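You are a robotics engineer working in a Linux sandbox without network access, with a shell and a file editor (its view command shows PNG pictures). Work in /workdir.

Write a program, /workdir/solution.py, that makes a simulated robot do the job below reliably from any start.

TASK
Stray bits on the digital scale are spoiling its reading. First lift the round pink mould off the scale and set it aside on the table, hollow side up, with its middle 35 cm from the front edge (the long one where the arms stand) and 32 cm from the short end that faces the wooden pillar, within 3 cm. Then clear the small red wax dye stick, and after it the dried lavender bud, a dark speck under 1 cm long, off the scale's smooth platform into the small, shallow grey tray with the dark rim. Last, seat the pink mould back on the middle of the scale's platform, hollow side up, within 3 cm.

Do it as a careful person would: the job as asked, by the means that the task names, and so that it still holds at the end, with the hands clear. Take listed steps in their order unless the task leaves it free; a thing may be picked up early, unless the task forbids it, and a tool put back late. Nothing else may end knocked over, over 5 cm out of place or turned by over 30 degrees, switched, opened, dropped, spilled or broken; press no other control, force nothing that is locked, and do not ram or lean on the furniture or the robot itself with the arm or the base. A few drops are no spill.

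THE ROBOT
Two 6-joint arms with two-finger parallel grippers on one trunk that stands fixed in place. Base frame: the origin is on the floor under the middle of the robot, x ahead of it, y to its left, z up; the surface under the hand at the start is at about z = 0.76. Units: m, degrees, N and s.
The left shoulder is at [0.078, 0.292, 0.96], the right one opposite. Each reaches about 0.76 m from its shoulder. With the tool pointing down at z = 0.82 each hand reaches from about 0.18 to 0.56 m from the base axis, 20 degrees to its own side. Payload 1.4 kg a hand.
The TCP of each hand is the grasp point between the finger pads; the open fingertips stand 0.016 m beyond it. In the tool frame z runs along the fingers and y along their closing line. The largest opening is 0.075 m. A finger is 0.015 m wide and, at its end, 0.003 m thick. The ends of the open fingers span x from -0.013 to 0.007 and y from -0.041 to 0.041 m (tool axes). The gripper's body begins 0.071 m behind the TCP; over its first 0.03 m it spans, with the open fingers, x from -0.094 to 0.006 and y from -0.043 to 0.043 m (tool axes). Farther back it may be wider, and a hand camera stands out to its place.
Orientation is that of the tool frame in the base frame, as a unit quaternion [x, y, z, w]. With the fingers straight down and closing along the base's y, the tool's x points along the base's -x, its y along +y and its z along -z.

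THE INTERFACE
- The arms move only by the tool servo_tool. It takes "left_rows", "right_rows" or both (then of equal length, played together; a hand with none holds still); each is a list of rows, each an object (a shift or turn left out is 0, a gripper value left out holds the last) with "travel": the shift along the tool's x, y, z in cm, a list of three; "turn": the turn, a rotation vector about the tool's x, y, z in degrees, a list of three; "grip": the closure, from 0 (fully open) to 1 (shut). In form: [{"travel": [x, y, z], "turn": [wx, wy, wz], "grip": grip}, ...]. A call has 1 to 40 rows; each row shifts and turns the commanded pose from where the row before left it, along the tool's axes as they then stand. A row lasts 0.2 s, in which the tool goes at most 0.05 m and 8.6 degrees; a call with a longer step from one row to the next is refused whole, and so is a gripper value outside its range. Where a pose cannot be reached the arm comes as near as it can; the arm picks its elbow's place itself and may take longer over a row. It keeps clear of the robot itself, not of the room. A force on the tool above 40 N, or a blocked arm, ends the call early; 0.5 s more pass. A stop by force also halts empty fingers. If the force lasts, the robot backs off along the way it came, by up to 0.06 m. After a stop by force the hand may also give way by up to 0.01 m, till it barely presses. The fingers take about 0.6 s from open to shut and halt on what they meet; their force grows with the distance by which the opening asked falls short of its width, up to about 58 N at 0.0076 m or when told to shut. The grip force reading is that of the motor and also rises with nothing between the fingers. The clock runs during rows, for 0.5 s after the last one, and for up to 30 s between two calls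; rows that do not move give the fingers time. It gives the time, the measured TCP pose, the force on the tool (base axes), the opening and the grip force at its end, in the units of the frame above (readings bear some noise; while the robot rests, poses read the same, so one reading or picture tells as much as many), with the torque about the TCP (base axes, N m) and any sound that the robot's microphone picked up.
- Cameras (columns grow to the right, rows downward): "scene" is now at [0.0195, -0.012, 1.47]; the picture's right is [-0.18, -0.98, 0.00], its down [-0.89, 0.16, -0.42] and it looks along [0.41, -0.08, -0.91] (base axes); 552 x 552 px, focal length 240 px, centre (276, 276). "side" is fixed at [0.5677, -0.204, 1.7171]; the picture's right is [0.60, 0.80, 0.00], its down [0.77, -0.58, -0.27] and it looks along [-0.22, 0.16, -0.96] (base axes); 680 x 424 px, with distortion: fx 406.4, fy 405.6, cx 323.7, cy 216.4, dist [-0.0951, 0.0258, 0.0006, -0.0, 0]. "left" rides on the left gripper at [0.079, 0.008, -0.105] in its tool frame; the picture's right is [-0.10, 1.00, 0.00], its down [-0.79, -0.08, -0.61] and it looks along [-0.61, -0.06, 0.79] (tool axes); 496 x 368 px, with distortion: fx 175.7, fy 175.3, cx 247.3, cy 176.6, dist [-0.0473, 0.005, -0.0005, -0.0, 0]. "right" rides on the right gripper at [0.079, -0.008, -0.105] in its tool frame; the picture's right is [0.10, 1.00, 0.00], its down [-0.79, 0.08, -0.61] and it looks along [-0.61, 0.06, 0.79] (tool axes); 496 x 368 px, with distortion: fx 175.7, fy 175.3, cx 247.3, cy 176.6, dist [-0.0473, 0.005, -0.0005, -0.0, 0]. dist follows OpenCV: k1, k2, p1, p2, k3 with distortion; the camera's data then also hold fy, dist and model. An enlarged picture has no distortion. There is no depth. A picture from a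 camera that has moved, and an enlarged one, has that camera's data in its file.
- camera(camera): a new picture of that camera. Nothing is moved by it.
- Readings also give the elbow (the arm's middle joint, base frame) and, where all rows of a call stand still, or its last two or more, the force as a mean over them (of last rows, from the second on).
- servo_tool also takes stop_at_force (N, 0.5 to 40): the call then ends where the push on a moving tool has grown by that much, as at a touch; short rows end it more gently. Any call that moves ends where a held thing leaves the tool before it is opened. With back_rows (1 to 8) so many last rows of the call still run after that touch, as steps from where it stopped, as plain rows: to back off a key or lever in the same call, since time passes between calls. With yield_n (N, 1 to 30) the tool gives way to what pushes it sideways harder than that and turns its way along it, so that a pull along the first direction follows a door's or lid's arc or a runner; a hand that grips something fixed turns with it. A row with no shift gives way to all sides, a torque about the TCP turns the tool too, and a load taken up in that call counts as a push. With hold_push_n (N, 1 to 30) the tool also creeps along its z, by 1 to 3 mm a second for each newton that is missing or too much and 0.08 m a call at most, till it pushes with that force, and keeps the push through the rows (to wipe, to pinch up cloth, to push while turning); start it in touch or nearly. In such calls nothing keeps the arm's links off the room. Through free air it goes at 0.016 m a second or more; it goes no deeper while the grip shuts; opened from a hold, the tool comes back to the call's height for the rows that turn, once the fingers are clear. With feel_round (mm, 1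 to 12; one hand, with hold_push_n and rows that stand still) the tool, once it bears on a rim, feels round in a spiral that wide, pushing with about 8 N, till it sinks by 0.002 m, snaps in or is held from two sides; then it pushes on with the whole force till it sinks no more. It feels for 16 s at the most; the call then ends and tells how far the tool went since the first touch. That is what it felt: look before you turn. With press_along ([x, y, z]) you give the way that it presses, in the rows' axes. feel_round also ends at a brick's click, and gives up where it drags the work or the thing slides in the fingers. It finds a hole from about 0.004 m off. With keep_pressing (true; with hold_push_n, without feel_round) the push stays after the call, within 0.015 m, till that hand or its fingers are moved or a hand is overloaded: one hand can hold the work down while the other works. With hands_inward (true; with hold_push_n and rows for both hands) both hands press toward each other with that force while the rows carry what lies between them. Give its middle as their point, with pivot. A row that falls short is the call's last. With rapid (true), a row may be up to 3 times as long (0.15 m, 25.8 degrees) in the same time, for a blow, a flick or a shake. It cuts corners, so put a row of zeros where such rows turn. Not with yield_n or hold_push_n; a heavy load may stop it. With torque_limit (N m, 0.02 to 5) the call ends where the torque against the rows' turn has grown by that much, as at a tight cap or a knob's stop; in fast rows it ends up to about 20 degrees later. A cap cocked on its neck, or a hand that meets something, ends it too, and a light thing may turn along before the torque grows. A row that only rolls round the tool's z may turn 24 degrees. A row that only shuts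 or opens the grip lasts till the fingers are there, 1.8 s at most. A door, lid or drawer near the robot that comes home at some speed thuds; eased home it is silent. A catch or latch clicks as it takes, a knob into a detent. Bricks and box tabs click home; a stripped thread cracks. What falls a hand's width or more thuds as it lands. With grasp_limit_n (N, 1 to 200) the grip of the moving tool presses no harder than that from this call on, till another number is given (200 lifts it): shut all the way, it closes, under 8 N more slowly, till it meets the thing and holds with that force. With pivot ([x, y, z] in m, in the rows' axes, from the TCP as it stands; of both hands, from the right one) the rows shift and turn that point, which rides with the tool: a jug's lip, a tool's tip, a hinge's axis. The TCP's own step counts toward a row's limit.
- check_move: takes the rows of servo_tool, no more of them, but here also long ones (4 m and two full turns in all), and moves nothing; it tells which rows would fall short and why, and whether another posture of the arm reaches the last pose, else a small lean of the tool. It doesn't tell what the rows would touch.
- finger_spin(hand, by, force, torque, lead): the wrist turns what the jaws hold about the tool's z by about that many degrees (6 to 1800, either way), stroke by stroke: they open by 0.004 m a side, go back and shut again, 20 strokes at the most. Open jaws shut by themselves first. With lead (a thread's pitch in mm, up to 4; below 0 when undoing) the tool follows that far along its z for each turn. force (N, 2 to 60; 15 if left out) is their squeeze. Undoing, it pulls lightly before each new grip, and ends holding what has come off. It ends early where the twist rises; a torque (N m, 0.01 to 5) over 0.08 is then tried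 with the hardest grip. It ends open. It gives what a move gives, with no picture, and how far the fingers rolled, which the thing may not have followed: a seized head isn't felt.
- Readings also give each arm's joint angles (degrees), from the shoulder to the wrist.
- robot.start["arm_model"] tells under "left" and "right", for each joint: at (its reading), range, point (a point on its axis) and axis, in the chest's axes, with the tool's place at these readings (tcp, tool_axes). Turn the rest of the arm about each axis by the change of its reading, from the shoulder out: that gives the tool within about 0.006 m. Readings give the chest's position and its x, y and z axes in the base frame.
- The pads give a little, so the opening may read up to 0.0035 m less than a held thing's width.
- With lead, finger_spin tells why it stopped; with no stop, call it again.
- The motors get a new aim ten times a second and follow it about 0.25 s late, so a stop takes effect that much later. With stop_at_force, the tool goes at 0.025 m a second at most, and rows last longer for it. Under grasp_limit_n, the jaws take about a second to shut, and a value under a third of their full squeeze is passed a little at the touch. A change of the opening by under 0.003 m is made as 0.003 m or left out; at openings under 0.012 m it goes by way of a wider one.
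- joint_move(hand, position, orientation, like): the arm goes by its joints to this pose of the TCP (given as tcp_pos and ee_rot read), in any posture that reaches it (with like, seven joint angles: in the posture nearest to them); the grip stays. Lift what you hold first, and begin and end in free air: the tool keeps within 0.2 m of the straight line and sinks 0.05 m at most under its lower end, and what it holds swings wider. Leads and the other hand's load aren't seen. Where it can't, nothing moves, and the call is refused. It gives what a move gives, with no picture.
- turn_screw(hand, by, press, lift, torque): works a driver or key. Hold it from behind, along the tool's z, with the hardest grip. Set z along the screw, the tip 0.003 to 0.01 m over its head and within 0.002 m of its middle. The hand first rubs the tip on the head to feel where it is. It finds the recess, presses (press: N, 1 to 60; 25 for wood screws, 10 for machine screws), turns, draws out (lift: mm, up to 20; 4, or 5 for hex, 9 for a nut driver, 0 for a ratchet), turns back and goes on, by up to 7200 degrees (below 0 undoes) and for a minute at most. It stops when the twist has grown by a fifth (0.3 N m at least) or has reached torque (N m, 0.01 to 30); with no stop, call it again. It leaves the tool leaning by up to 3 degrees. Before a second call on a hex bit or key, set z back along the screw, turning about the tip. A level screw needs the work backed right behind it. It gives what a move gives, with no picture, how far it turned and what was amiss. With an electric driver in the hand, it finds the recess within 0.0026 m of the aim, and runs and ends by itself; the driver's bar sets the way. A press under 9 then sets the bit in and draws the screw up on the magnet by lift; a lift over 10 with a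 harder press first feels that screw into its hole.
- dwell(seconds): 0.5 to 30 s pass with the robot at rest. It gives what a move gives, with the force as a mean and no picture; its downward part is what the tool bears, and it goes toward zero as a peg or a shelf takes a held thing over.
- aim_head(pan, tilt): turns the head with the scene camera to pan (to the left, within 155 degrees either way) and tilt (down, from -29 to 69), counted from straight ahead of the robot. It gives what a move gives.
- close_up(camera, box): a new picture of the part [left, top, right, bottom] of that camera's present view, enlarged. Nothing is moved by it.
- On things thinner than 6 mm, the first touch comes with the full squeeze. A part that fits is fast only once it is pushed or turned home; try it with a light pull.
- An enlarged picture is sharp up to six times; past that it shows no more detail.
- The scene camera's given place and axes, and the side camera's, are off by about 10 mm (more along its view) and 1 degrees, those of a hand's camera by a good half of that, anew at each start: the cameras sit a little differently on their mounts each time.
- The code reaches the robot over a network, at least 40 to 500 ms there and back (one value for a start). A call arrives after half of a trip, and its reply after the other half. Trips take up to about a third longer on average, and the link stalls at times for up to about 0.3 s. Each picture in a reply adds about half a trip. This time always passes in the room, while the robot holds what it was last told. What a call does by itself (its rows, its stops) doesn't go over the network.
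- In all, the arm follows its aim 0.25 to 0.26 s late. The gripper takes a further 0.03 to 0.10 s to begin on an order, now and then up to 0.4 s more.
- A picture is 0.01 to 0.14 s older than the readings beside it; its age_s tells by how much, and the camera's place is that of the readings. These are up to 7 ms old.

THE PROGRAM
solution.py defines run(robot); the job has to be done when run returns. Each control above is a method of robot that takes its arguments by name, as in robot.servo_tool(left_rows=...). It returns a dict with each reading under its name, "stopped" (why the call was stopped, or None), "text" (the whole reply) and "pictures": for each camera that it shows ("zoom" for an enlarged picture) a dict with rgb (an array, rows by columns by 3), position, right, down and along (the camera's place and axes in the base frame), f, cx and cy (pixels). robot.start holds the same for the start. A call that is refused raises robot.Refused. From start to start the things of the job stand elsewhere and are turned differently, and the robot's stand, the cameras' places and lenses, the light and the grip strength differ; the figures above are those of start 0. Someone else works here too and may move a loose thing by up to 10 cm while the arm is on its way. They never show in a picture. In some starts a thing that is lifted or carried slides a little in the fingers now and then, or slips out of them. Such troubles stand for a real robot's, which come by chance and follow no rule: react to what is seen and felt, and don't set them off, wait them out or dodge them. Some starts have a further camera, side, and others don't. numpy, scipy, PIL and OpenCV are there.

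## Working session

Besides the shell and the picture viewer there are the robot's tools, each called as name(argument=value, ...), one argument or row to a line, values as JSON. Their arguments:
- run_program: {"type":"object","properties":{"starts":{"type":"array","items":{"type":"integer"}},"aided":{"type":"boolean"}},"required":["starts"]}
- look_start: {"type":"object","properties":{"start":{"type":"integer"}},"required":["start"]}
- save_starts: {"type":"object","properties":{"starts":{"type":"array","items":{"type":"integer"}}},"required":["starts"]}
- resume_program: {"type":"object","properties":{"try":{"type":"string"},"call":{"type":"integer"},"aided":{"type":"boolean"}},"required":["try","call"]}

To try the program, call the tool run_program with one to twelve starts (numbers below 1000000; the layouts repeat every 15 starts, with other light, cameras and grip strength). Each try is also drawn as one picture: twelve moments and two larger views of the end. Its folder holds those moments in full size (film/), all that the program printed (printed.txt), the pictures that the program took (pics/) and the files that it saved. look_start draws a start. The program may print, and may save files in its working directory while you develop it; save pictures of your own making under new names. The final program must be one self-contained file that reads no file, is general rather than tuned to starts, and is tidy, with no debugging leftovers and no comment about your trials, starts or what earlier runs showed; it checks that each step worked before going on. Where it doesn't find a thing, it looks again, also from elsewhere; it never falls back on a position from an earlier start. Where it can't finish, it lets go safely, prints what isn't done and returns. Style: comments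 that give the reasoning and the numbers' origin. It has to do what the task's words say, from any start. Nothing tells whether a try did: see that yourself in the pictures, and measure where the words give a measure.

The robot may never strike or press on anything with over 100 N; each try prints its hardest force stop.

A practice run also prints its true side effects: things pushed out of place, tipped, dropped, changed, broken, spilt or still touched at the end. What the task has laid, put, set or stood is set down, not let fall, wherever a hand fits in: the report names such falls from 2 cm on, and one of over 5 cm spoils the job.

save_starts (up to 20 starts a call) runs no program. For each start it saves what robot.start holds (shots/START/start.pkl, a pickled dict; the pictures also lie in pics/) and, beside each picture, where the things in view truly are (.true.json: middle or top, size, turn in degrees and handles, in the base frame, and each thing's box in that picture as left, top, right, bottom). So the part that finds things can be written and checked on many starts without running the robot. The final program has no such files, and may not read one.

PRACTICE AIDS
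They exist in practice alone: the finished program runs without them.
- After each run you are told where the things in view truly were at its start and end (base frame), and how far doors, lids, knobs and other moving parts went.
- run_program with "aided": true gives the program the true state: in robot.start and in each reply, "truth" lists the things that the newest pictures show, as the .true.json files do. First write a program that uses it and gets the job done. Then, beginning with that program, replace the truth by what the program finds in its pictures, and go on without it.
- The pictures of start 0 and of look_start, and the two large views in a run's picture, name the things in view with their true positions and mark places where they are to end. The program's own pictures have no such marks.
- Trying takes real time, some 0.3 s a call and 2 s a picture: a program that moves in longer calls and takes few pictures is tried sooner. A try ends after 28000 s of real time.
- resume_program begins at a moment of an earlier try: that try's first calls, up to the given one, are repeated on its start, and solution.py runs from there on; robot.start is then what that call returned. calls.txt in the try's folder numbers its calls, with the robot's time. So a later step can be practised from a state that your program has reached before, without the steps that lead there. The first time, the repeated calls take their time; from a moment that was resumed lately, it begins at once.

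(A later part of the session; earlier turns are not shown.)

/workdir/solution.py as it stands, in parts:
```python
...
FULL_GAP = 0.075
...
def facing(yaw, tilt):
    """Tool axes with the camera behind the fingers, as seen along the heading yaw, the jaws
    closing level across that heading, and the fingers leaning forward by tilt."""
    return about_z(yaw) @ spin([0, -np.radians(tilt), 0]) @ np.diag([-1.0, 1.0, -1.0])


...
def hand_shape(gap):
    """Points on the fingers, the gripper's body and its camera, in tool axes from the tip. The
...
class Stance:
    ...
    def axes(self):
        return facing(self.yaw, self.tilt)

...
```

```bash
cd /workdir; cat src/d_arm.py; cat src/y_main.py
```

```text
# ---------------------------------------------------------------------------- the arm

class Linkage:
    """The right arm's six joints, in degrees, as robot.start describes them."""

    def __init__(self, start):
        model = start["arm_model"]["right"]
        chest, axes = np.array(start["chest position"]), np.array(start["chest axes"])
        self.live = [i for i, (low, high) in enumerate(model["range"]) if high > low]
        self.home = np.array(model["at"])[self.live]
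        self.axis = np.array(model["axis"])[self.live] @ axes
        self.point = np.array(model["point"])[self.live] @ axes + chest
        self.tool = (np.array(model["tool_axes"]) @ axes).T
        self.tip = np.array(model["tcp"]) @ axes + chest + self.tool @ TIP
        # Room for corrections at each joint's ends, and more where the elbow gets straight.
        self.low, self.high = (np.array(model["range"])[self.live] + [5, -5]).T
        self.low[2] = 36

    def place(self, joints):
        """The tip, the tool's axes, and their shift and turn for a radian of each joint."""
        turn, shift, hinges = np.eye(3), np.zeros(3), []
        for axis, point, angle in zip(self.axis, self.point, np.radians(joints - self.home)):
            axis, point = turn @ axis, turn @ point + shift
            step = spin(axis * angle)
            turn, shift = step @ turn, point + step @ (shift - point)
            hinges.append((axis, point))
        tip = turn @ self.tip + shift
        axis, point = np.array(hinges).transpose(1, 0, 2)
        return tip, turn @ self.tool, np.vstack([np.cross(axis, tip - point).T, axis.T])

    def solve(self, tip, axes):
        """The joints for a pose, elbow up, or None if it is out of comfortable reach."""
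        swing = heading(tip - self.point[0])
        joints = np.array([swing, 40, 70, 60, 90, wrapped(swing - yaw_of(axes))])
        at_ends = 0
        for _ in range(25):
            here, now, rates = self.place(joints)
            miss = np.r_[tip - here, spin_of(axes @ now.T)]
            if np.abs(miss).max() < 2e-4:
                return joints
            step = np.degrees(np.linalg.solve(rates.T @ rates + 1e-6 * np.eye(6), rates.T @ miss))
            wanted = joints + step * min(1, 25 / np.abs(step).max())
            joints = np.clip(wanted, self.low, self.high)
            at_ends += np.any(joints != wanted)
            if at_ends > 3:
                break
        return None


class Calibration:
    """How far the true tip and tool axes lie from the read ones, as a shift and a turn that
    depend on the posture: a Gaussian process over all that has been measured so far.

    Nearly all of the error acts like fixed offsets of the joints (up to a few degrees, most in
    the wrist) and of the arm's foot. A small rest changes smoothly with the posture."""

    SPREAD = np.r_[np.radians([1.5, 1.5, 1.5, 3, 3, 3]), [0.012] * 3, np.radians([0.7] * 3)]
    REST = np.r_[[0.002] * 3, np.radians([0.5] * 3)]
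    REST_RANGE = 30.0                                               # degrees of joint travel

    def __init__(self, linkage):
        self.linkage, self.measured, self.weights = linkage, [], None

    def causes(self, joints):
        _, axes, rates = self.linkage.place(joints)
        none = np.zeros((3, 3))
        return np.hstack([rates, np.block([[np.eye(3), none], [none, axes]])]) * self.SPREAD

    def covariances(self, joints):
        causes = self.causes(joints)
        return np.hstack([
            (causes @ others.T + np.diag(self.REST ** 2)
             * np.exp(-0.5 * np.sum((joints - posture) ** 2) / self.REST_RANGE ** 2)) @ rows.T
            for posture, others, rows, _ in self.measured])

    def add(self, joints, rows, error):
        """Note that rows @ (true error - error) has been measured as zero with unit variance."""
        self.measured.append((joints, self.causes(joints), rows, rows @ error))
        gram = np.vstack([rows @ self.covariances(posture) for posture, _, rows, _ in self.measured])
        values = np.hstack([values for *_, values in self.measured])
        self.weights = np.linalg.solve(gram + np.eye(len(gram)), values)

    def error(self, joints):
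        return self.covariances(joints) @ self.weights if self.measured else np.zeros(6)


def rows_between(start, end, pace):
    """servo_tool rows along a straight line, at most pace and 6 degrees each."""
    (tip, axes), (to, final) = start, end
    turn = spin_of(axes.T @ final)
    count = int(np.ceil(max(np.linalg.norm(to - tip) / pace, np.degrees(np.linalg.norm(turn)) / 6, 1)))
    rows = []
    for _ in range(count):
        following = axes @ spin(turn / count)
        travel = axes.T @ ((to - tip) / count - (following - axes) @ TIP)
        rows.append({"travel": (100 * travel).tolist(), "turn": np.degrees(turn / count).tolist()})
        axes = following
    return rows


def read_pose(reply, side):
    axes = Rotation.from_quat(reply[side + "_ee_rot"]).as_matrix()
    return np.array(reply[side + "_tcp_pos"]) + axes @ TIP, axes


def cube(middle, reach):
    """The corners of a level square, at the height of middle and 3 cm above it."""
    return middle + np.array([[x, y, z] for x in (-reach, reach) for y in (-reach, reach) for z in (0, 0.03)])


class Hand:
    """The right hand. tip and axes are where it truly is, as far as the calibration knows.

    Joint friction leaves it some 3 mm to the side of its aim and up to 10 mm above or below,
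    so fine moves are made as nudges from the present aim, by what the readings still lack."""

    def __init__(self, robot):
        self.robot = robot
        self.linkage = Linkage(robot.start)
        self.calibration = Calibration(self.linkage)
        self.take(robot.start)
        self.aim = self.read
        self.camera = Camera(robot, "right", 201)
        # The camera in the tool's axes, counted from the tip.
        self.lens = View(self.camera.whole, self.read[1].T, -self.read[1].T @ self.read[0])
        self.distortion = self.camera.whole.get("dist", [0, 0])[:2]
        self.lens_offset = np.zeros(3)

    def take(self, reply):
        self.read = read_pose(reply, "right")
        self.joints = np.array(reply["right_joint angles"])[self.linkage.live]
        self.gap, self.force = reply["right_finger_gap"], reply["right_finger_force"]
        self.reply = reply #DBG
        self.update()

    def update(self):
        self.error = self.calibration.error(self.joints)
        self.tip, self.axes = self.read[0] + self.error[:3], spin(self.error[3:]) @ self.read[1]

    def learn(self, shift, turn, rows):
        """Take a measurement: the hand is really shifted and turned by so much from where it
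        was thought to be. rows weigh the six components by their certainty."""
        error = np.r_[self.error[:3] + shift, spin_of(spin(turn) @ spin(self.error[3:]))]
        self.calibration.add(self.joints, rows, error)
        self.update()
        log('  learn', shift * 1000, np.degrees(turn), '-> error', self.error[:3] * 1000, np.degrees(self.error[3:])) #DBG

    def learn_height(self, rise, doubt):
        self.learn(UP * rise, np.zeros(3), np.array([[0, 0, 1 / doubt, 0, 0, 0]]))

    def as_read(self, tip, axes):
        """What the readings will be with the hand truly at this pose, and the joints there."""
        error, joints = self.error, None
        for _ in range(2):
            joints = self.linkage.solve(tip - error[:3], spin(-error[3:]) @ axes)
            if joints is not None:
                error = self.calibration.error(joints)
        return (tip - error[:3], spin(-error[3:]) @ axes), joints

    def reaches(self, tip, axes):
        return self.as_read(tip, axes)[1] is not None

    def cramp(self, tip, axes):
        """How far forward a pose must shift to clear the robot. The limits are check_move's: the
        hand is kept 8 cm from the shoulder's axis, and ahead of x = 0.17 below z = 0.86."""
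        x, y, z = (tip + hand_shape(FULL_GAP) @ axes.T).T
        ahead, beside = self.linkage.point[0, :2]
        least = np.maximum(ahead + np.sqrt(np.maximum(0, 0.08 ** 2 - (y - beside) ** 2)), 0.17 * (z < 0.86))
        return max(0, np.max(least - x))

    def play(self, rows, **options):
        for first in range(0, len(rows), 40):
            reply = self.robot.servo_tool(right_rows=rows[first:first + 40], **options)
            self.take(reply)
            logmove(self, len(rows)) #DBG
            if reply["stopped"]:
                self.aim = self.read                                # the other rows were not played
                raise Trouble(f"a move ended early: {reply['stopped']}")
        if "out of reach" in reply["text"]:
            self.aim = self.read                                    # the robot goes on from where it got to

    def go(self, poses, pace):
        """Move along straight lines through true poses."""
        rows = []
        for pose in poses:
            following = self.as_read(*pose)[0]
            rows += rows_between(self.aim, following, pace)
            self.aim = following
        self.play(rows + [{}])

    def nudge(self, shift, turn=(0, 0, 0)):
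        start, self.aim = self.aim, (self.aim[0] + shift, spin(turn) @ self.aim[1])
        self.play(rows_between(start, self.aim, 0.01))

    def creep(self, tip, axes, within):
        """Get to a pose in short steps, to within so much forward, sideways and in height. A
        step that friction swallows is made longer the next time."""
        frame = about_z(yaw_of(axes))
        gain = np.ones(3)
        for _ in range(20):
            miss, turn = (tip - self.tip) @ frame, spin_of(axes @ self.axes.T)
            off = np.abs(miss) > within
            if not off.any():
                return
            before = self.tip
            step = np.clip(miss * np.where(off, gain, 0.3), -0.006, 0.006)
            self.nudge(frame @ step, 0.3 * turn * (np.linalg.norm(turn) > 0.02))
            gain = np.where(off & ((self.tip - before) @ frame * step < 0.2 * step ** 2), 1.5, 0.9)
        if np.any(np.abs((tip - self.tip) @ frame) > 2 * np.array(within)):
            raise Trouble("the hand does not get into place")

    def lift(self, height):
        """Rise straight up until the tip is at the given height."""
        for _ in range(6):
            if self.tip[2] > height - 0.004:
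                return
            self.nudge(UP * (height - self.tip[2] + 0.003))

    def lower(self, tip, axes, beyond=0.0, lean=0.0):
        """Come down on the point in ever shorter steps, steering sideways by the readings. With
        beyond, go on past it by that much at most until something bears the hand, which then
        stops following; of the aim that it lacks, lean is kept. Returns whether it is borne.

        The joints give 0.3 N for a millimetre of lag, so such a touch presses with 2 or 3 N."""
        held_up = 0.0
        for _ in range(50):
            miss, height = tip - self.tip, self.tip[2]
            if miss[2] > beyond - 0.001:
                return False
            step = np.clip(-0.5 * miss[2], 0.003, 0.015)
            steer = 0.0 if held_up else 0.6
            self.nudge(steer * miss * [1, 1, 0] - UP * step, 0.5 * steer * spin_of(axes @ self.axes.T))
            sunk = height - self.tip[2]
            held_up = held_up + step - sunk if sunk < 0.35 * step else 0.0
            # Friction alone can hold the hand up for 20 mm of aim after it has last risen, so
            # a touch well above the expected height takes more proof.
            if held_up > (0.007 if self.tip[2] < tip[2] + 0.007 else 0.028):
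                self.nudge(UP * (held_up - lean))
                return True
        raise Trouble("the hand does not come down")

    def set_gap(self, gap):
        self.play([{"grip": float(np.clip(1 - gap / FULL_GAP, 0, 1))}])

    def squeeze(self, force):
        self.play([{"grip": 1.0}], grasp_limit_n=force)

    def picture(self, points=None):
        """A close-up from the hand camera, of the points or of its whole view."""
        pixels = np.array([[0, 0], self.lens.size])
        if points is not None:
            ideal = self.lens.project((points - self.tip) @ self.axes - self.lens_offset)
            flat = ((ideal - self.lens.centre) / self.lens.f).clip(-2, 2)
            square = np.sum(flat ** 2, axis=1, keepdims=True)
            bent = flat * (1 + self.distortion[0] * square + self.distortion[1] * square ** 2)
            pixels = self.lens.centre + self.lens.f * bent
        return self.camera.enlarge(pixels)

    def view(self, picture):
        turn = spin(self.error[3:])
        return View(picture, turn, self.tip + self.axes @ self.lens_offset - turn @ self.read[0])

    def find_own_tips(self):
        """Shift the camera so that it sees the open fingertips where they are. The two corners
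        are 3.4 mm farther apart than the opening, which tells their distance from it."""
        view = self.view(self.picture(self.tip + np.array(
            [[x, y, 0] for x in (-0.035, 0.035) for y in (-0.062, 0.062)]) @ self.axes.T))
        # The fingers' faces are up to a third as bright as the table, depending on the light.
        for darkness in (0.45, 0.33, 0.22):
            pixels = find_fingertips(view, self.tip - self.axes @ TIP, self.axes, self.gap, darkness)
            if pixels is None:
                continue
            rays = view.ray(pixels) @ self.axes
            pair, span = np.c_[-rays[0], rays[1]], np.array([0, self.gap + 0.0034, 0])
            depths = np.linalg.lstsq(pair, span, rcond=None)[0]
            offset = (self.tip - view.position) @ self.axes - depths @ rays / 2
            log('tips', offset * 1000, (pair @ depths - span) * 1000, darkness) #DBG
            if np.linalg.norm(pair @ depths - span) < 0.002 and np.linalg.norm(offset) < 0.025:
                self.lens_offset = self.lens_offset + offset
                return True
        return False

    def learn_from_scale(self, picture, scale):
        fit = refit_scale(self.view(picture), scale, self.tip, 8)
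        log('scale fit', fit and fit.support, fit and np.sqrt(np.diag(fit.covariance)) * ([1000] * 3 + [57.3] * 3)) #DBG
        if fit is None:
            return False
        turn = about_z(scale.yaw) @ fit.axes.T
        shift = scale.middle + turn @ (self.tip - fit.middle) - self.tip
        # Once there is a measurement, 25 mm or 5 degrees more can only come from a wrong fit.
        wild = np.linalg.norm(shift) > 0.025 or np.degrees(np.linalg.norm(spin_of(turn))) > 5
        if wild and self.calibration.measured:
            return False
        play = np.diag(np.r_[[0.001] * 3, np.radians([0.25] * 3)] ** 2)   # backlash that is not read
        self.learn(shift, spin_of(turn), np.linalg.inv(np.linalg.cholesky(fit.covariance + play)))
        return True


def hand_shape(gap):
    """Points on the fingers, the gripper's body and its camera, in tool axes from the tip. The
    fingers widen forward and thicken outward from their ends; the rest is as the task gives it."""
    points = [[x, side * (gap / 2 + out), -back] for side in (-1, 1)
              for back, thick in ((0, 0.003), (0.008, 0.005), (0.016, 0.008), (0.035, 0.016), (0.06, 0.028))
              for out in (0, thick) for x in np.linspace(0, -0.011 - 0.9 * back, 3)]
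    points += [[x, y, -0.087] for x in (0, -0.05, -0.1) for y in (-0.045, 0, 0.045)]
    camera = np.array([0.079, -0.008, -0.105]) - TIP
    return np.vstack([points, camera + list(product((-0.02, 0.02), repeat=3))])


def clearance(tip, axes, gap, things):
    """The least room between the hand at this pose and the things."""
    points = tip + hand_shape(gap) @ axes.T
    room = [0.05]
    for thing in things:
        beside = thing.outside(points)
        if thing.size is TRAY:                                      # only its rim is in the way
            beside = np.maximum(beside, -beside - (TRAY[0] - TRAY_INSIDE[0]) / 2)
        room.append(np.maximum(beside, points[:, 2] - thing.top).min())
    return min(room)



def run(robot):
    job = Job(robot)
    # Each step: its name, the things that it needs in sight, when it is done, and how to do it.
    steps = [("set the mould aside", ["mould"],
              lambda attempt: job.mould_at(job.spot, attempt),
              lambda: job.move_mould(job.spot)),
             ("clear the stick into the tray", ["tray", "stick"],
              lambda _: job.in_tray("stick"), job.clear_stick),
             ("clear the bud into the tray", ["tray", "bud"],
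              lambda _: job.in_tray("bud"), job.clear_bud),
             ("seat the mould on the scale", ["mould"],
              lambda attempt: job.mould_at(job.scale.middle, attempt),
              lambda: job.move_mould(job.scale.middle)),
             ("see that stick and bud have stayed in the tray", ["tray", "stick", "bud"],
              lambda _: job.in_tray("stick") and job.in_tray("bud"),
              lambda: job.clear_bud() if job.in_tray("stick") else job.clear_stick())]
    try:
        job.prepare()
        while steps:
            log('==', steps[0][0]) #DBG
            job.carry_out(*steps[0][1:])
            steps.pop(0)
        print("All is done.")
    except Exception as trouble:              # whatever it is, the hand must still be left safe
        print(f"Giving up, as {trouble}. Not done: {'; '.join(step[0] for step in steps)}.")
        log('GIVEUP', trouble) #DBG
    job.withdraw()
```

View /workdir/runs/038_start66/film/04_68s.png

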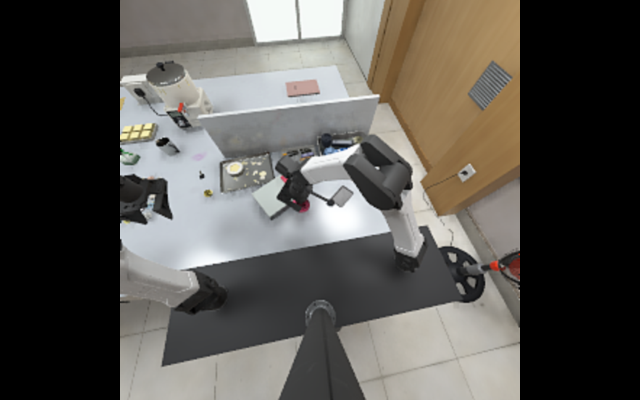

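View /workdir/runs/038_start66/film/03_50s.png

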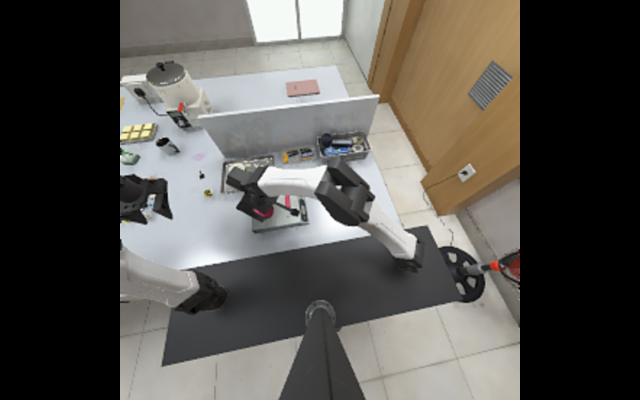

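```bash
cd /workdir; cat build.py; cat lg.sh; python build.py dev; sed -n 1,80p src/a_base.py
```

```text
import glob,sys,re
mode=sys.argv[1]; extra=sys.argv[2:] 
files=sorted(glob.glob('/workdir/src/[a-y]_*.py'))
s=''.join(open(f).read() for f in files)
if mode=='final': s=''.join(l for l in s.splitlines(True) if '#DBG' not in l).rstrip('\n')+'\n'
else: s+=open('/workdir/dbg.py').read()
for e in extra: s+=open(e).read() if e.endswith('.py') else '\n'+e+'\n'
compile(s,'solution.py','exec'); open('/workdir/solution.py','w').write(s); print(len(s.splitlines()),'lines')
#!/bin/bash
# condensed log
grep -v '^   t[0-9]' runs/$1*/log.txt | grep -v 'learn\|travel\|scale fit' | sed 's/array//g; s/  */ /g; s/(\[ */[/g; s/\])/]/g' | cut -c1-${2:-230}
1886 lines
"""Clear a digital scale: mould aside, wax stick and lavender bud into the tray, mould back.

The scale is the measuring standard. Its edges, fitted in a picture, give that camera's true
pose, which corrects the scene camera and calibrates the right arm, whose readings are several
millimetres and degrees off. Each thing is found again with the hand camera just before it is
touched, heights are felt, and after each step a new look at the table decides what comes next.

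Lengths are in metres and headings in degrees. Sizes of things are measured from pictures.
"""
from dataclasses import dataclass, replace
from itertools import chain, islice, product

import cv2
import numpy as np
from scipy import ndimage
from scipy.optimize import least_squares
from scipy.sparse.csgraph import dijkstra
from scipy.spatial.transform import Rotation

# From the task.
TABLE = 0.76
FROM_FRONT, FROM_END = 0.35, 0.32
FULL_GAP = 0.075

# The things: length, width and height.
SCALE_HEIGHT = 0.041
PLATFORM = TABLE + SCALE_HEIGHT
PLATFORM_HALF = np.array([0.0717, 0.095])
PANEL_LENGTH = 0.037                        # the sloping part with the buttons, at the scale's -y end
MOULD = np.array([0.073, 0.073, 0.022])
STICK = np.array([0.060, 0.020, 0.013])
BUD = np.array([0.009, 0.0035, 0.003])
TRAY = np.array([0.098, 0.066, 0.012])
TRAY_INSIDE = np.array([0.088, 0.056])
TRAY_FLOOR = TABLE + 0.003
LEVELS = (PLATFORM, TRAY_FLOOR, TABLE)      # where things can lie

# The point that all moves refer to, in the tool frame: midway between the fingertips' corners on
# the camera's side. The hand camera sees these corners, and they are lowest when the tool leans.
TIP = np.array([0.006, 0.0, 0.016])
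UP = np.array([0.0, 0.0, 1.0])


class Trouble(Exception):
    """A step did not work out; a new look decides how to go on."""


# ---------------------------------------------------------------------------- geometry

def spin(vector):
    """The rotation matrix of a rotation vector in radians."""
    return cv2.Rodrigues(np.array(vector, float))[0]


def spin_of(matrix):
    return Rotation.from_matrix(matrix).as_rotvec()


def about_z(degrees):
    return spin(np.radians(degrees) * UP)


def facing(yaw, tilt):
    """Tool axes with the camera behind the fingers, as seen along the heading yaw, the jaws
    closing level across that heading, and the fingers leaning forward by tilt."""
    return about_z(yaw) @ spin([0, -np.radians(tilt), 0]) @ np.diag([-1.0, 1.0, -1.0])


def heading(vector):
    return np.degrees(np.arctan2(vector[1], vector[0]))


def yaw_of(axes):
    return heading(np.cross(axes[:, 1], UP))


def tilt_of(axes):
    return np.degrees(np.arcsin(-axes[2, 0]))
```

run_program(
  starts=[66],
  aided=true,
)

```text
start 66: the program ran to its end; ended at 291 s after 185 calls; force stops 0; side effects: scale was pushed out of place; picture: runs/039_start66/film.png
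truly, at the start (base frame, m): seven-petal silicone mould middle [0.35, 0.158, 0.812], turned -90.0 degrees; white desk top top [0.34, -0.2, 0.76], turned -90.0 degrees; wax dye stick middle [0.375, 0.063, 0.807], turned -90.0 degrees; small weighing tray top [0.381, -0.177, 0.763], turned -140.0 degrees; scale platform top [0.35, 0.118, 0.801], turned -90.0 degrees; digital scale middle [0.35, 0.102, 0.78], turned 0.0 degrees; small weighing tray middle [0.381, -0.177, 0.766], turned -140.0 degrees; scale power button middle [0.406, 0.005, 0.784], slid to -0.0 (shut 0.0, open 0.002); tare button middle [0.3, 0.004, 0.783], slid to -0.0 (shut 0.0, open 0.002); steel tray middle [0.575, 0.235, 0.769], turned -90.0 degrees; blue hand fan rotor middle [0.609, -0.165, 0.803], turned to 0.0 degrees (shut 0.0, open 360.0); large fresh five-petal wax flower middle [0.6, 0.285, 0.778], turned -90.0 degrees; blue hand fan middle [0.611, -0.204, 0.792], turned -87.0 degrees; five-petal silicone mould middle [0.6, 0.285, 0.777], turned -90.0 degrees; small five-petal silicone mould middle [0.609, -0.308, 0.798], turned -90.0 degrees; wax rose middle [0.5, 0.415, 0.775], turned -90.0 degrees
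truly, at the end (base frame, m): seven-petal silicone mould middle [0.461, 0.084, 0.812], turned -117.0 degrees; white desk top top [0.34, -0.2, 0.76], turned -90.0 degrees; wax dye stick middle [0.387, -0.182, 0.77], turned -143.0 degrees; small weighing tray top [0.376, -0.18, 0.763], turned -138.0 degrees; dried lavender bud middle [0.344, -0.17, 0.765], turned -46.0 degrees; scale platform top [0.459, 0.082, 0.801], turned -32.0 degrees; wax rose middle [0.5, 0.415, 0.775], turned -90.0 degrees; wax blossom middle [0.435, 0.661, 0.767], turned -95.0 degrees; wax pumpkin middle [0.432, 0.699, 0.771], turned -102.0 degrees; wax star middle [0.486, 0.656, 0.765], turned -93.0 degrees; small weighing tray middle [0.376, -0.18, 0.766], turned -138.0 degrees; drawer key middle [0.622, 0.465, 0.762], turned -70.0 degrees; wax bear middle [0.538, 0.662, 0.77], turned -79.0 degrees; wax medallion middle [0.487, 0.71, 0.766], turned -99.0 degrees; wax peony middle [0.536, 0.703, 0.77], turned -110.0 degrees; large fresh five-petal wax flower middle [0.629, 0.311, 0.778], turned -89.0 degrees
truly, parts that move: scale power button slides from 0 (shut) to 2 (open) mm: -0 at the start, -0 to -0 on the way, -0 at the end; tare button slides from 0 (shut) to 2 (open) mm: -0 at the start, -0 to -0 on the way, -0 at the end; blue hand fan rotor turns from 0 (shut) to 360 (open) degrees: 0 at the start, 0 to 0 on the way, 0 at the end; black hand fan rotor turns from 0 (shut) to 360 (open) degrees: 0 at the start, 0 to 0 on the way, 0 at the end
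All is done.
```

```bash
cd /workdir; cat dbg.py; ls runs/039_start66; awk '/== set the mould/,/== clear the stick/' runs/039_start66/log.txt | sed 's/array//g; s/  */ /g; s/(\[ */[/g; s/\])/]/g' | cut -c1-240
```

```text
import pickle as _pk
np.set_printoptions(precision=1, suppress=True, linewidth=200)
_LOG = open('log.txt', 'w')
def log(*a): print(*a, file=_LOG, flush=True)
def logmove(h, n):
    r = h.reply
    log('   t%.0f n%d tip' % (r['clock'], n), h.tip * 1000, 'yaw %.0f tilt %.1f roll %.1f' % (heading(np.cross(h.axes[:, 1], UP)), np.degrees(np.arcsin(-h.axes[2, 0])), np.degrees(np.arcsin(h.axes[2, 1]))), 'lag', (h.read[0] - h.aim[0]) * 1000, 'el %.0f' % h.joints[2], 'Fz', r['right_wrist_force'][2], 'gap %.1f' % (1000 * h.gap), r['right_finger_force'], r['stopped'] or '', *[l[:300] for l in r['text'].splitlines() if not l.startswith(('clock','left_','right_','right joints','chest','head','truth'))])
_KEPT = []
def keep(name, view, **more):
    d = dict(view.__dict__); d['rgb'] = np.uint8(np.round(view.rgb).clip(0, 255)); _KEPT.append((name, d, {k: (v.__dict__ if hasattr(v, '__dict__') else v) for k, v in more.items()}))
    _pk.dump(_KEPT[-1], open('k%03d_%s.pkl' % (len(_KEPT), name), 'wb'))
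def show(t): return None if t is None else (t.foot * 1000, round(float(t.yaw), 1), *(['SLOPE %.0f' % t.slope] if t.slope else []), *(['EDGE'] if 0.015 < t.size[2] < 0.021 else []))
LOG=set()
calls.txt
film
film.png
k001_wide.pkl
k002_close.pkl
k003_calib.pkl
k004_calib.pkl
k005_calib.pkl
k006_mould.pkl
k007_around.pkl
k008_mould.pkl
k009_around.pkl
k010_mould.pkl
k011_wide.pkl
k012_close.pkl
k013_stick.pkl
k014_around.pkl
k015_stick.pkl
k016_around.pkl
k017_tray.pkl
k018_wide.pkl
k019_close.pkl
k020_bud.pkl
k021_bud.pkl
k022_bud.pkl
k023_tray.pkl
k024_stick.pkl
k025_wide.pkl
k026_close.pkl
k027_trayz.pkl
k028_mould.pkl
k029_mould.pkl
k030_mould.pkl
k031_wide.pkl
k032_close.pkl
k033_trayz.pkl
log.txt
pics
printed.txt
solution.py
== set the mould aside
 choose mould cost 3 [489.6 -76.9 766. ] yaw 27 3
 choose mould cost 18 [363.3 152.7 807. ] yaw 56 21
 travel [408.5 42.9 860.9] [351. 134.4 858. ] yaw 56 tilt 21 top 861
 t39 n11 tip [351.4 134.1 863.8] yaw 56 tilt 21.4 roll 0.1 lag [ 0.4 -0.5 5.9] el 60 Fz -0.3 gap 75.0 0.0 
 t40 n1 tip [351.3 134.2 863.8] yaw 56 tilt 21.4 roll 0.2 lag [ 0.3 -0.3 5.9] el 60 Fz -0.8 gap 75.0 0.0 
 inspect mould ([364.5, 156.9, 802.8], 0.0) was ([365.7, 156.4, 801. ], 0.0)
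 learn [-0. -0. -1.8] [0. 0. 0.] -> error [ 18. -13.8 -7.1] [-2.2 1.5 1. ]
 neighbour stick ([390.4, 61.7, 801. ], 0.1) was ([391.7, 61. , 801. ], 0.3)
 neighbour bud None was ([325.3, 65.2, 801. ], 89.7)
 t43 n2 tip [350.7 136.3 851.1] yaw 56 tilt 21.6 roll 0.1 lag [0.6 1.1 9.4] el 62 Fz 2.2 gap 75.0 0.2 
 t44 n1 tip [350.1 135.7 841.5] yaw 56 tilt 21.6 roll 0.1 lag [0.4 1.2 9.2] el 64 Fz 1.9 gap 75.0 0.0 
 t45 n1 tip [349.6 135.3 837. ] yaw 56 tilt 21.3 roll 0.1 lag [-0. 0.9 9.4] el 64 Fz 1.2 gap 75.0 0.1 
 t46 n1 tip [350.4 136.3 834.5] yaw 56 tilt 21.5 roll 0.1 lag [0.5 1.8 9.9] el 64 Fz 2.1 gap 75.0 0.1 
 t47 n1 tip [350.5 136.3 831.5] yaw 56 tilt 21.4 roll -0.0 lag [0.8 2.3 9.9] el 64 Fz 1.2 gap 75.0 0.1 
 inspect mould ([363.3, 154.9, 802.1], 0.0) was ([364.8, 157.4, 801. ], 0.0)
 learn [-0. -0. -1.1] [0. 0. 0.] -> error [ 17.7 -14.1 -7.5] [-2.3 1.5 1. ]
 neighbour stick ([389.6, 61.4, 801. ], 0.1) was ([390.4, 61.7, 801. ], 0.1)
 neighbour bud None was ([325.3, 65.2, 801. ], 89.7)
 t50 n2 tip [348.9 134.8 819.4] yaw 56 tilt 21.1 roll -0.0 lag [0.2 2.6 9.3] el 66 Fz 3.1 gap 75.0 0.0 
 t51 n1 tip [349. 132.1 811.6] yaw 56 tilt 20.6 roll 0.0 lag [0.4 0.7 6.6] el 67 Fz -0.2 gap 75.0 0.0 
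 t52 n1 tip [348. 132.5 810. ] yaw 56 tilt 20.5 roll -0.1 lag [-0.6 0.2 8. ] el 67 Fz 2.5 gap 75.0 0.0 
 t53 n1 tip [348.2 131.7 805.3] yaw 56 tilt 20.2 roll -0.0 lag [-0.9 -1.1 6.1] el 67 Fz 1.4 gap 75.0 0.1 
 inspect mould ([364.8, 157.1, 800.9], 0.0) was ([363.6, 155.5, 801. ], 0.0)
 learn [0. 0. 0.1] [0. 0. 0.] -> error [ 17.5 -14.4 -7.2] [-2.3 1.5 1. ]
 t54 n1 tip [352.4 138.4 805.3] yaw 56 tilt 20.6 roll -0.0 lag [-0. 0.4 5.8] el 64 Fz -0.6 gap 75.0 0.0 
 t56 n1 tip [355.8 143.7 805.2] yaw 56 tilt 20.6 roll -0.1 lag [0. 0.8 5.2] el 61 Fz -1.4 gap 75.0 0.2 
 t57 n1 tip [358.4 149. 805.9] yaw 56 tilt 20.6 roll -0.0 lag [-0.8 1. 5.4] el 58 Fz -0.4 gap 75.0 0.0 
 t58 n1 tip [361.6 153.4 805.3] yaw 56 tilt 20.7 roll -0.1 lag [-0.8 1.3 4.6] el 55 Fz -0.3 gap 75.0 0.0 
 t59 n1 tip [361.6 153.6 805.5] yaw 56 tilt 20.7 roll -0.2 lag [-0.8 1.4 4.8] el 55 Fz -0.5 gap 68.0 14.9 
 choose mould cost 0 [493.4 -74.9 766. ] yaw 27 21
 route [-3.7 37.1] [-135. 11.] [-134.4 -169. ] [ 75.7 -198.2] [ 128.1 -191.4]
 travel [361.6 153.6 825.6] [493.4 -74.9 784.7] yaw 27 tilt 21 top 826
 t61 n3 tip [361. 152.3 822.3] yaw 56 tilt 20.0 roll -0.2 lag [-1.5 -0. -1.7] el 51 Fz -0.9 gap 67.3 16.4 
 t64 n31 tip [237. 116.1 795.1] yaw 67 tilt 19.3 roll 0.1 lag [-263.2 194.8 10.2] el 92 Fz -1.7 gap 67.3 16.2 right hand out of reach, approached as far as the arm can: row 8 (row 8: the arm would meet the robot's body; short by 0.011 m and
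 t69 n20 tip [372.6 2.1 786. ] yaw 56 tilt 18.9 roll 2.4 lag [-13.8 -1.4 4.6] el 100 Fz 0.1 gap 67.1 16.3 
 t72 n9 tip [443.6 -43.4 774.3] yaw 47 tilt 18.7 roll 1.3 lag [-13.6 -1.9 3.1] el 92 Fz -0.4 gap 67.1 16.7 
 t74 n4 tip [476.6 -59.1 771.4] yaw 42 tilt 20.2 roll 0.3 lag [-10.1 0.9 4.8] el 89 Fz -0.7 gap 71.8 23.0 
 t75 n2 tip [488.7 -66.7 770. ] yaw 37 tilt 20.9 roll 0.2 lag [-7.8 2.6 6.7] el 88 Fz 0.8 gap 71.8 23.2 
 t76 n1 tip [494.5 -70.6 769.4] yaw 34 tilt 21.5 roll -0.2 lag [-4.7 3.6 9.3] el 88 Fz 1.0 gap 71.8 23.1 
 t77 n1 tip [494.7 -70. 768.2] yaw 34 tilt 21.5 roll -0.3 lag [-4.5 4.1 11.1] el 88 Fz 1.8 gap 71.8 23.6 
 t78 n1 tip [495.3 -71.1 764.8] yaw 32 tilt 21.4 roll -0.1 lag [-3. 6. 10.7] el 88 Fz 1.0 gap 71.8 23.0 
 t79 n1 tip [496.9 -71.5 763.5] yaw 31 tilt 22.0 roll -0.0 lag [-0.2 7.8 12.5] el 88 Fz 2.0 gap 71.8 22.8 
 t80 n1 tip [497.3 -72. 762.2] yaw 30 tilt 22.1 roll -0.0 lag [ 2.3 9.4 14.2] el 88 Fz 2.8 gap 71.8 23.3 
 t81 n1 tip [498.2 -72.4 762.1] yaw 29 tilt 22.3 roll -0.0 lag [ 5.5 10.7 17.2] el 89 Fz 3.3 gap 71.8 23.5 
 t82 n1 tip [498.2 -72.2 761.8] yaw 29 tilt 22.4 roll 0.1 lag [ 5.6 10.9 19.9] el 89 Fz 5.6 gap 71.8 23.5 
 t83 n1 tip [497.8 -71.7 761.1] yaw 29 tilt 22.4 roll -0.0 lag [ 5.2 11.4 22.2] el 89 Fz 6.2 gap 71.8 23.1 
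 t84 n1 tip [498.3 -72.4 762.4] yaw 29 tilt 22.5 roll -0.1 lag [ 5.7 10.7 15.5] el 89 Fz 1.8 gap 71.8 23.0 
 set down [ 5. 2.5 -3.6]
 t86 n1 tip [498.5 -72.4 762.7] yaw 30 tilt 22.4 roll -0.1 lag [ 5.9 10.7 15.8] el 89 Fz -0.2 gap 75.0 0.0 
 t87 n3 tip [473.4 -86.8 765.3] yaw 29 tilt 20.7 roll -0.1 lag [0.4 6.4 2.8] el 96 Fz -2.0 gap 75.0 0.1 
 t89 n4 tip [471.3 -88.2 794.8] yaw 29 tilt 20.4 roll -0.0 lag [-2. 4.8 -1.4] el 94 Fz -2.2 gap 75.0 0.1 
 travel [471.3 -88.2 817. ] [ 205. -450. 915.] yaw -30 tilt 0 top 915
 t90 n3 tip [471.3 -88.6 819.2] yaw 29 tilt 20.3 roll -0.1 lag [-2.2 4.2 -2.2] el 92 Fz -2.1 gap 75.0 0.0 
 t96 n25 tip [ 208.3 -446.7 909.9] yaw -30 tilt -0.2 roll 1.8 lag [ 3.3 3.2 -5.2] el 122 Fz -1.1 gap 75.0 0.1 
SURVEY {'tray': ([394.9, -178.9, 760. ], -50.6), 'mould': ([503.5, -67.5, 760. ], 0.0), 'stick': ([534.9, 72.9, 801. ], 58.3), 'bud': ([495.4, 21.4, 801. ], 149.7)} marks 0 
== clear the stick into the tray
```

```bash
cd /workdir; grep -h 'out of reach' runs/039_start66/log.txt | cut -c100-700; echo; for f in runs/*/log.txt; do n=$(grep -c 'out of reach' $f); [ $n -gt 0 ] && echo "$f $n"; done; echo; grep -h 'out of reach' runs/0[23]*/log.txt | sed 's/  */ /g' | cut -c1-460 | tail -20
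```

```text
.7 gap 67.3 16.2  right hand out of reach, approached as far as the arm can: row 8 (row 8: the arm would meet the robot's body; short by 0.011 m and 0.0 degrees)

runs/009_start8/log.txt 1
runs/016_start0/log.txt 47
runs/016_start4/log.txt 1
runs/016_start7/log.txt 1
runs/019_start6/log.txt 39
runs/021_start2/log.txt 5
runs/021_start6/log.txt 47
runs/022_start6/log.txt 4
runs/039_start66/log.txt 1

 t637 n2 tip [265.7 4.9 789.7] yaw 169 tilt 2.7 roll -0.4 lag [-0.5 -1. 14.1] el 113 Fz 1.8 gap 21.3 0.0 right hand out of reach, approached as far as the arm can: row 1 (row 1: the arm would meet the robot's body; short by 0.008 m and 0.0 degrees)
 t638 n2 tip [265.6 4.9 789.6] yaw 169 tilt 2.7 roll -0.4 lag [-0.1 0. 14.7] el 113 Fz 1.2 gap 21.3 0.1 right hand out of reach, approached as far as the arm can: row 1 (row 1: the arm would meet the robot's body; short by 0.007 m and 0.0 degrees)
 t679 n1 tip [265.7 4.5 790.2] yaw 169 tilt 3.1 roll -0.2 lag [-0.2 -0.6 8.7] el 113 Fz 2.1 gap 20.4 0.1 right hand out of reach, approached as far as the arm can: row 1 (row 1: the arm would meet the robot's body; short by 0.009 m and 0.0 degrees)
 t680 n1 tip [265.2 4.6 790.1] yaw 170 tilt 3.2 roll -0.2 lag [-0.5 0.1 9. ] el 113 Fz 1.5 gap 20.4 0.0 right hand out of reach, approached as far as the arm can: row 1 (row 1: the arm would meet the robot's body; short by 0.009 m and 0.0 degrees)
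 t681 n1 tip [265.2 4.6 790. ] yaw 170 tilt 3.2 roll -0.2 lag [0. 0. 9.] el 113 Fz 1.5 gap 20.4 0.1 right hand out of reach, approached as far as the arm can: row 1 (row 1: the arm would meet the robot's body; short by 0.009 m and 0.0 degrees)
 t682 n1 tip [264.9 4.8 789.9] yaw 170 tilt 3.2 roll -0.2 lag [-0.3 0.2 8.9] el 113 Fz 1.9 gap 20.4 0.1 right hand out of reach, approached as far as the arm can: row 1 (row 1: the arm would meet the robot's body; short by 0.009 m and 0.0 degrees)
 t698 n2 tip [265.4 4.7 790.3] yaw 170 tilt 2.9 roll -0.6 lag [-1.3 1.5 14.9] el 114 Fz 1.0 gap 20.4 0.1 right hand out of reach, approached as far as the arm can: row 1 (row 1: the arm would meet the robot's body; short by 0.007 m and 0.0 degrees)
 t699 n2 tip [265.4 4.6 790.3] yaw 170 tilt 2.9 roll -0.6 lag [ 0. -0.1 15. ] el 114 Fz 1.7 gap 20.4 0.0 right hand out of reach, approached as far as the arm can: row 1 (row 1: the arm would meet the robot's body; short by 0.008 m and 0.0 degrees)
 t738 n1 tip [266.1 4.3 790.6] yaw 169 tilt 2.8 roll 0.1 lag [ 3.2 -1. 9.4] el 113 Fz 1.9 gap 20.4 0.2 right hand out of reach, approached as far as the arm can: row 1 (row 1: the arm would meet the robot's body; short by 0.009 m and 0.0 degrees)
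 t739 n1 tip [266.1 4.2 790.5] yaw 169 tilt 2.8 roll 0.1 lag [ 0. -0.1 9.2] el 113 Fz 1.5 gap 20.4 0.0 right hand out of reach, approached as far as the arm can: row 1 (row 1: the arm would meet the robot's body; short by 0.009 m and 0.0 degrees)
 t740 n1 tip [266. 4.2 790.5] yaw 169 tilt 2.8 roll 0.1 lag [-0.1 0. 9.2] el 113 Fz 1.5 gap 20.4 0.0 right hand out of reach, approached as far as the arm can: row 1 (row 1: the arm would meet the robot's body; short by 0.009 m and 0.0 degrees)
 t741 n1 tip [266. 4.1 790.4] yaw 169 tilt 2.8 roll 0.1 lag [ 0. -0.1 9.1] el 113 Fz 0.9 gap 20.4 0.0 right hand out of reach, approached as far as the arm can: row 1 (row 1: the arm would meet the robot's body; short by 0.009 m and 0.0 degrees)
 t748 n2 tip [264.7 5.6 789.6] yaw 169 tilt 2.9 roll -0.1 lag [-1.6 0.8 8. ] el 113 Fz 1.7 gap 20.4 0.1 right hand out of reach, approached as far as the arm can: row 2 (row 2: the arm would meet the robot's body; short by 0.007 m and 0.0 degrees)
 t749 n2 tip [264.7 5.6 789.6] yaw 169 tilt 2.9 roll -0.0 lag [-0.4 0.5 14.8] el 113 Fz 1.5 gap 20.4 0.1 right hand out of reach, approached as far as the arm can: row 1 (row 1: the arm would meet the robot's body; short by 0.007 m and 0.0 degrees)
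 t750 n2 tip [264.6 5.6 789.6] yaw 169 tilt 2.9 roll -0.0 lag [-0.1 0. 14.8] el 113 Fz 0.9 gap 20.4 0.0 right hand out of reach, approached as far as the arm can: row 1 (row 1: the arm would meet the robot's body; short by 0.008 m and 0.0 degrees)
 t313 n1 tip [261.3 56.5 786.1] yaw 162 tilt 3.1 roll 0.0 lag [-0.2 -0.8 15.4] el 98 Fz 1.3 gap 19.3 0.1 right hand out of reach, approached as far as the arm can: row 1 (row 1: the arm would meet the robot's body; short by 0.007 m and 0.0 degrees)
 t314 n1 tip [261.3 56.5 786.1] yaw 162 tilt 3.1 roll 0.0 lag [0. 0. 7.1] el 98 Fz 0.7 gap 19.3 0.1 right hand out of reach, approached as far as the arm can: row 1 (row 1: the arm would meet the robot's body; short by 0.007 m and 0.0 degrees)
 t315 n1 tip [261.3 56.5 786. ] yaw 162 tilt 3.1 roll 0.0 lag [0. 0. 7.] el 98 Fz 1.6 gap 19.3 0.0 right hand out of reach, approached as far as the arm can: row 1 (row 1: the arm would meet the robot's body; short by 0.007 m and 0.0 degrees)
 t316 n1 tip [261.2 56.4 786. ] yaw 162 tilt 3.1 roll 0.0 lag [-0.1 -0.1 7. ] el 98 Fz 1.2 gap 19.3 0.1 right hand out of reach, approached as far as the arm can: row 1 (row 1: the arm would meet the robot's body; short by 0.007 m and 0.0 degrees)
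 t64 n31 tip [237. 116.1 795.1] yaw 67 tilt 19.3 roll 0.1 lag [-263.2 194.8 10.2] el 92 Fz -1.7 gap 67.3 16.2 right hand out of reach, approached as far as the arm can: row 8 (row 8: the arm would meet the robot's body; short by 0.011 m and 0.0 degrees)
```

```bash
cd /workdir; cp solution.py dev_tmp.py; cat > /tmp/t1.py <<'E'
import sys; sys.path.insert(0,'/workdir')
import os; os.chdir('/tmp')
from dev_tmp import *
def cr(tip,axes):
    x,y,z=(tip+hand_shape(FULL_GAP)@axes.T).T
    least=np.maximum(0.078+np.sqrt(np.maximum(0,0.08**2-(y+0.292)**2)),0.17*(z<0.86))
    i=np.argmax(least-x); return (least-x)[i]*1000, x[i]*1000,z[i]*1000,i
for z in (0.76,0.775,0.786,0.795):
    for yaw in (60,67,72):
        print(z,yaw,cr(np.array([0.2303,0.128,z]),facing(yaw,21)), cr(np.array([0.2303-0.0175,0.142,z+0.007]),facing(yaw,21)))
print(len(hand_shape(0.07)))
E
python /tmp/t1.py; grep -n 'def world' -A6 src/*.py; grep -n 'class Scale' -A28 src/*.py; ls *.py | tr '\n' ' '
```

```text
0.76 60 (np.float64(18.768735120476833), np.float64(151.23126487952317), np.float64(858.3066208283925), np.int64(75)) (np.float64(29.101376129570838), np.float64(140.89862387042916), np.float64(827.9634037685045), np.int64(76))
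0.76 67 (np.float64(8.394598701548183), np.float64(161.60540129845182), np.float64(816.0148255898321), np.int64(57)) (np.float64(25.894598701548198), np.float64(144.10540129845182), np.float64(823.0148255898321), np.int64(57))
0.76 72 (np.float64(8.638709016260654), np.float64(161.36129098373937), np.float64(816.0148255898321), np.int64(57)) (np.float64(26.13870901626067), np.float64(143.86129098373934), np.float64(823.0148255898321), np.int64(57))
0.775 60 (np.float64(11.601376129570824), np.float64(158.3986238704292), np.float64(835.9634037685045), np.int64(76)) (np.float64(29.101376129570838), np.float64(140.89862387042916), np.float64(842.9634037685045), np.int64(76))
0.775 67 (np.float64(8.394598701548183), np.float64(161.60540129845182), np.float64(831.0148255898321), np.int64(57)) (np.float64(25.894598701548198), np.float64(144.10540129845182), np.float64(838.0148255898321), np.int64(57))
0.775 72 (np.float64(8.638709016260654), np.float64(161.36129098373937), np.float64(831.0148255898321), np.int64(57)) (np.float64(26.13870901626067), np.float64(143.86129098373934), np.float64(838.0148255898321), np.int64(57))
0.786 60 (np.float64(11.601376129570824), np.float64(158.3986238704292), np.float64(846.9634037685045), np.int64(76)) (np.float64(29.101376129570838), np.float64(140.89862387042916), np.float64(853.9634037685045), np.int64(76))
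0.786 67 (np.float64(8.394598701548183), np.float64(161.60540129845182), np.float64(842.0148255898321), np.int64(57)) (np.float64(25.894598701548198), np.float64(144.10540129845182), np.float64(849.0148255898321), np.int64(57))
0.786 72 (np.float64(8.638709016260654), np.float64(161.36129098373937), np.float64(842.0148255898321), np.int64(57)) (np.float64(26.13870901626067), np.float64(143.86129098373934), np.float64(849.0148255898321), np.int64(57))
0.795 60 (np.float64(11.601376129570824), np.float64(158.3986238704292), np.float64(855.9634037685045), np.int64(76)) (np.float64(24.67570243423975), np.float64(145.32429756576028), np.float64(858.0148255898321), np.int64(57))
0.795 67 (np.float64(8.394598701548183), np.float64(161.60540129845182), np.float64(851.0148255898321), np.int64(57)) (np.float64(25.894598701548198), np.float64(144.10540129845182), np.float64(858.0148255898321), np.int64(57))
0.795 72 (np.float64(8.638709016260654), np.float64(161.36129098373937), np.float64(851.0148255898321), np.int64(57)) (np.float64(26.13870901626067), np.float64(143.86129098373934), np.float64(858.0148255898321), np.int64(57))
77
src/a_base.py:125:    def world(self, local):
src/a_base.py-126-        half = UP * self.size[2] / 2
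src/a_base.py-127-        tipping = spin(about_z(self.downhill)[:, 1] * np.radians(self.slope))
src/a_base.py-128-        return self.foot + half + (np.asarray(local) - half) @ (tipping @ about_z(self.yaw)).T
src/a_base.py-129-
src/a_base.py-130-    def local(self, points):
src/a_base.py-131-        return (np.asarray(points) - self.foot) @ about_z(self.yaw)
src/a_base.py:157:class Scale(Thing):
src/a_base.py-158-    """The whole scale, panel included. The panel lies toward its own -y."""
src/a_base.py-159-
src/a_base.py-160-    def __init__(self, middle, yaw):
src/a_base.py-161-        self.middle = at_height(middle, PLATFORM)
src/a_base.py-162-        foot = self.middle + about_z(yaw) @ [0, -PANEL_LENGTH / 2, -SCALE_HEIGHT]
src/a_base.py-163-        super().__init__(foot, yaw, np.r_[2 * PLATFORM_HALF + [0, PANEL_LENGTH], SCALE_HEIGHT])
src/a_base.py-164-        half = np.array([0, PLATFORM_HALF[1], 0])
src/a_base.py-165-        self.panel = Thing(self.world(-half), yaw, self.size - 2 * half)
src/a_base.py-166-
src/a_base.py-167-    def off_platform(self, points):
src/a_base.py-168-        """How far points lie beyond the platform's nearest edge; negative on it."""
src/a_base.py-169-        local = (np.asarray(points) - self.middle) @ about_z(self.yaw)
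src/a_base.py-170-        return (np.abs(local[..., :2]) - PLATFORM_HALF).max(axis=-1)
src/a_base.py-171-
src/a_base.py-172-
src/a_base.py-173-class View:
src/a_base.py-174-    """An undistorted picture, with its camera's pose corrected by world = turn @ given + shift."""
src/a_base.py-175-
src/a_base.py-176-    def __init__(self, picture, turn=np.eye(3), shift=np.zeros(3)):
src/a_base.py-177-        self.rgb = cv2.GaussianBlur(picture["rgb"].astype(np.float32), (0, 0), 0.7)
src/a_base.py-178-        self.position = turn @ picture["position"] + shift
src/a_base.py-179-        self.axes = turn @ np.array([picture["right"], picture["down"], picture["along"]]).T
src/a_base.py-180-        self.f = picture["f"]
src/a_base.py-181-        self.centre = np.array([picture["cx"], picture["cy"]]) - 0.5   # OpenCV counts pixel middles
src/a_base.py-182-        self.size = np.array(self.rgb.shape[1::-1])
src/a_base.py-183-
src/a_base.py-184-    def project(self, points):
src/a_base.py-185-        seen = (np.asarray(points) - self.position) @ self.axes
--
src/b_see.py:73:class ScaleFit:
src/b_see.py-74-    """Where the scale appears to be, how many edge points agree, and the covariance of its
src/b_see.py-75-    shift and turn about the pivot that the fit was given."""
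src/b_see.py-76-    middle: np.ndarray
src/b_see.py-77-    axes: np.ndarray
src/b_see.py-78-    support: int
src/b_see.py-79-    covariance: np.ndarray
src/b_see.py-80-
src/b_see.py-81-
src/b_see.py-82-def fit_scale(view, scale, display, pivot, doubt):
src/b_see.py-83-    """Fit the scale's edges in six degrees of freedom, beginning with its display on the given
src/b_see.py-84-    outline. doubt is how far the camera's axes may be off, in degrees."""
src/b_see.py-85-    axes = about_z(scale.yaw)
src/b_see.py-86-    points = scale.middle + EDGE_POINTS @ axes.T
src/b_see.py-87-    anchor = points[EDGE_KIND == 1].mean(axis=0)
src/b_see.py-88-    depth = (anchor - view.position) @ view.axes[:, 2]
src/b_see.py-89-    first = view.position + depth * view.ray(display.mean(axis=0)) - anchor
src/b_see.py-90-    prior = np.r_[[0.03] * 3, np.radians([doubt] * 3)]
src/b_see.py-91-
src/b_see.py-92-    def moved(x, these):
src/b_see.py-93-        return pivot + x[:3] + (these - pivot) @ spin(x[3:]).T
src/b_see.py-94-
src/b_see.py-95-    # The panel's edges are unmistakable and come first; then the search narrows on all edges.
src/b_see.py-96-    x = np.r_[first, np.zeros(3)]
src/b_see.py-97-    for number, reach in enumerate((0.005, 0.003, 0.008, 0.005, 0.003, 0.0015, 0.0015)):
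src/b_see.py-98-        use = (EDGE_KIND != 0) | (number >= 2)
src/b_see.py-99-        reach = max(2.5, reach * view.f / np.linalg.norm(scale.middle - view.position))
src/b_see.py-100-        pixels, normal, good = match_edges(view, moved(x, points[use]),
src/b_see.py-101-                                           EDGE_ALONG[use] @ (spin(x[3:]) @ axes).T, EDGE_KIND[use], reach)
aside.py blind.py bright.py build.py dbg.py dev.py dev_tmp.py drop.py e1.py e2.py e3.py e4.py e5.py e6.py e7.py ed.py env1.py env2.py env3.py expo.py f1.py f2.py f3.py f4.py f5.py f6.py f7.py f8.py final_024.py final_036.py final_038.py g1.py g10.py g11.py g12.py g2.py g3.py g4.py g5.py g6.py g7.py g8.py g9.py kin.py lib0.py mkplan.py plan.py r1.py r2.py r3.py reg.py reg2.py rep.py sm.py solution.py t1.py t2.py t3.py t4.py t5.py t6.py t7.py tools.py u1.py u2.py u3.py u3b.py u4.py u5.py u6.py u7.py u8.py u9.py w1.py w2.py w3.py x1.py x2.py z1.py z2.py zs.py 
```

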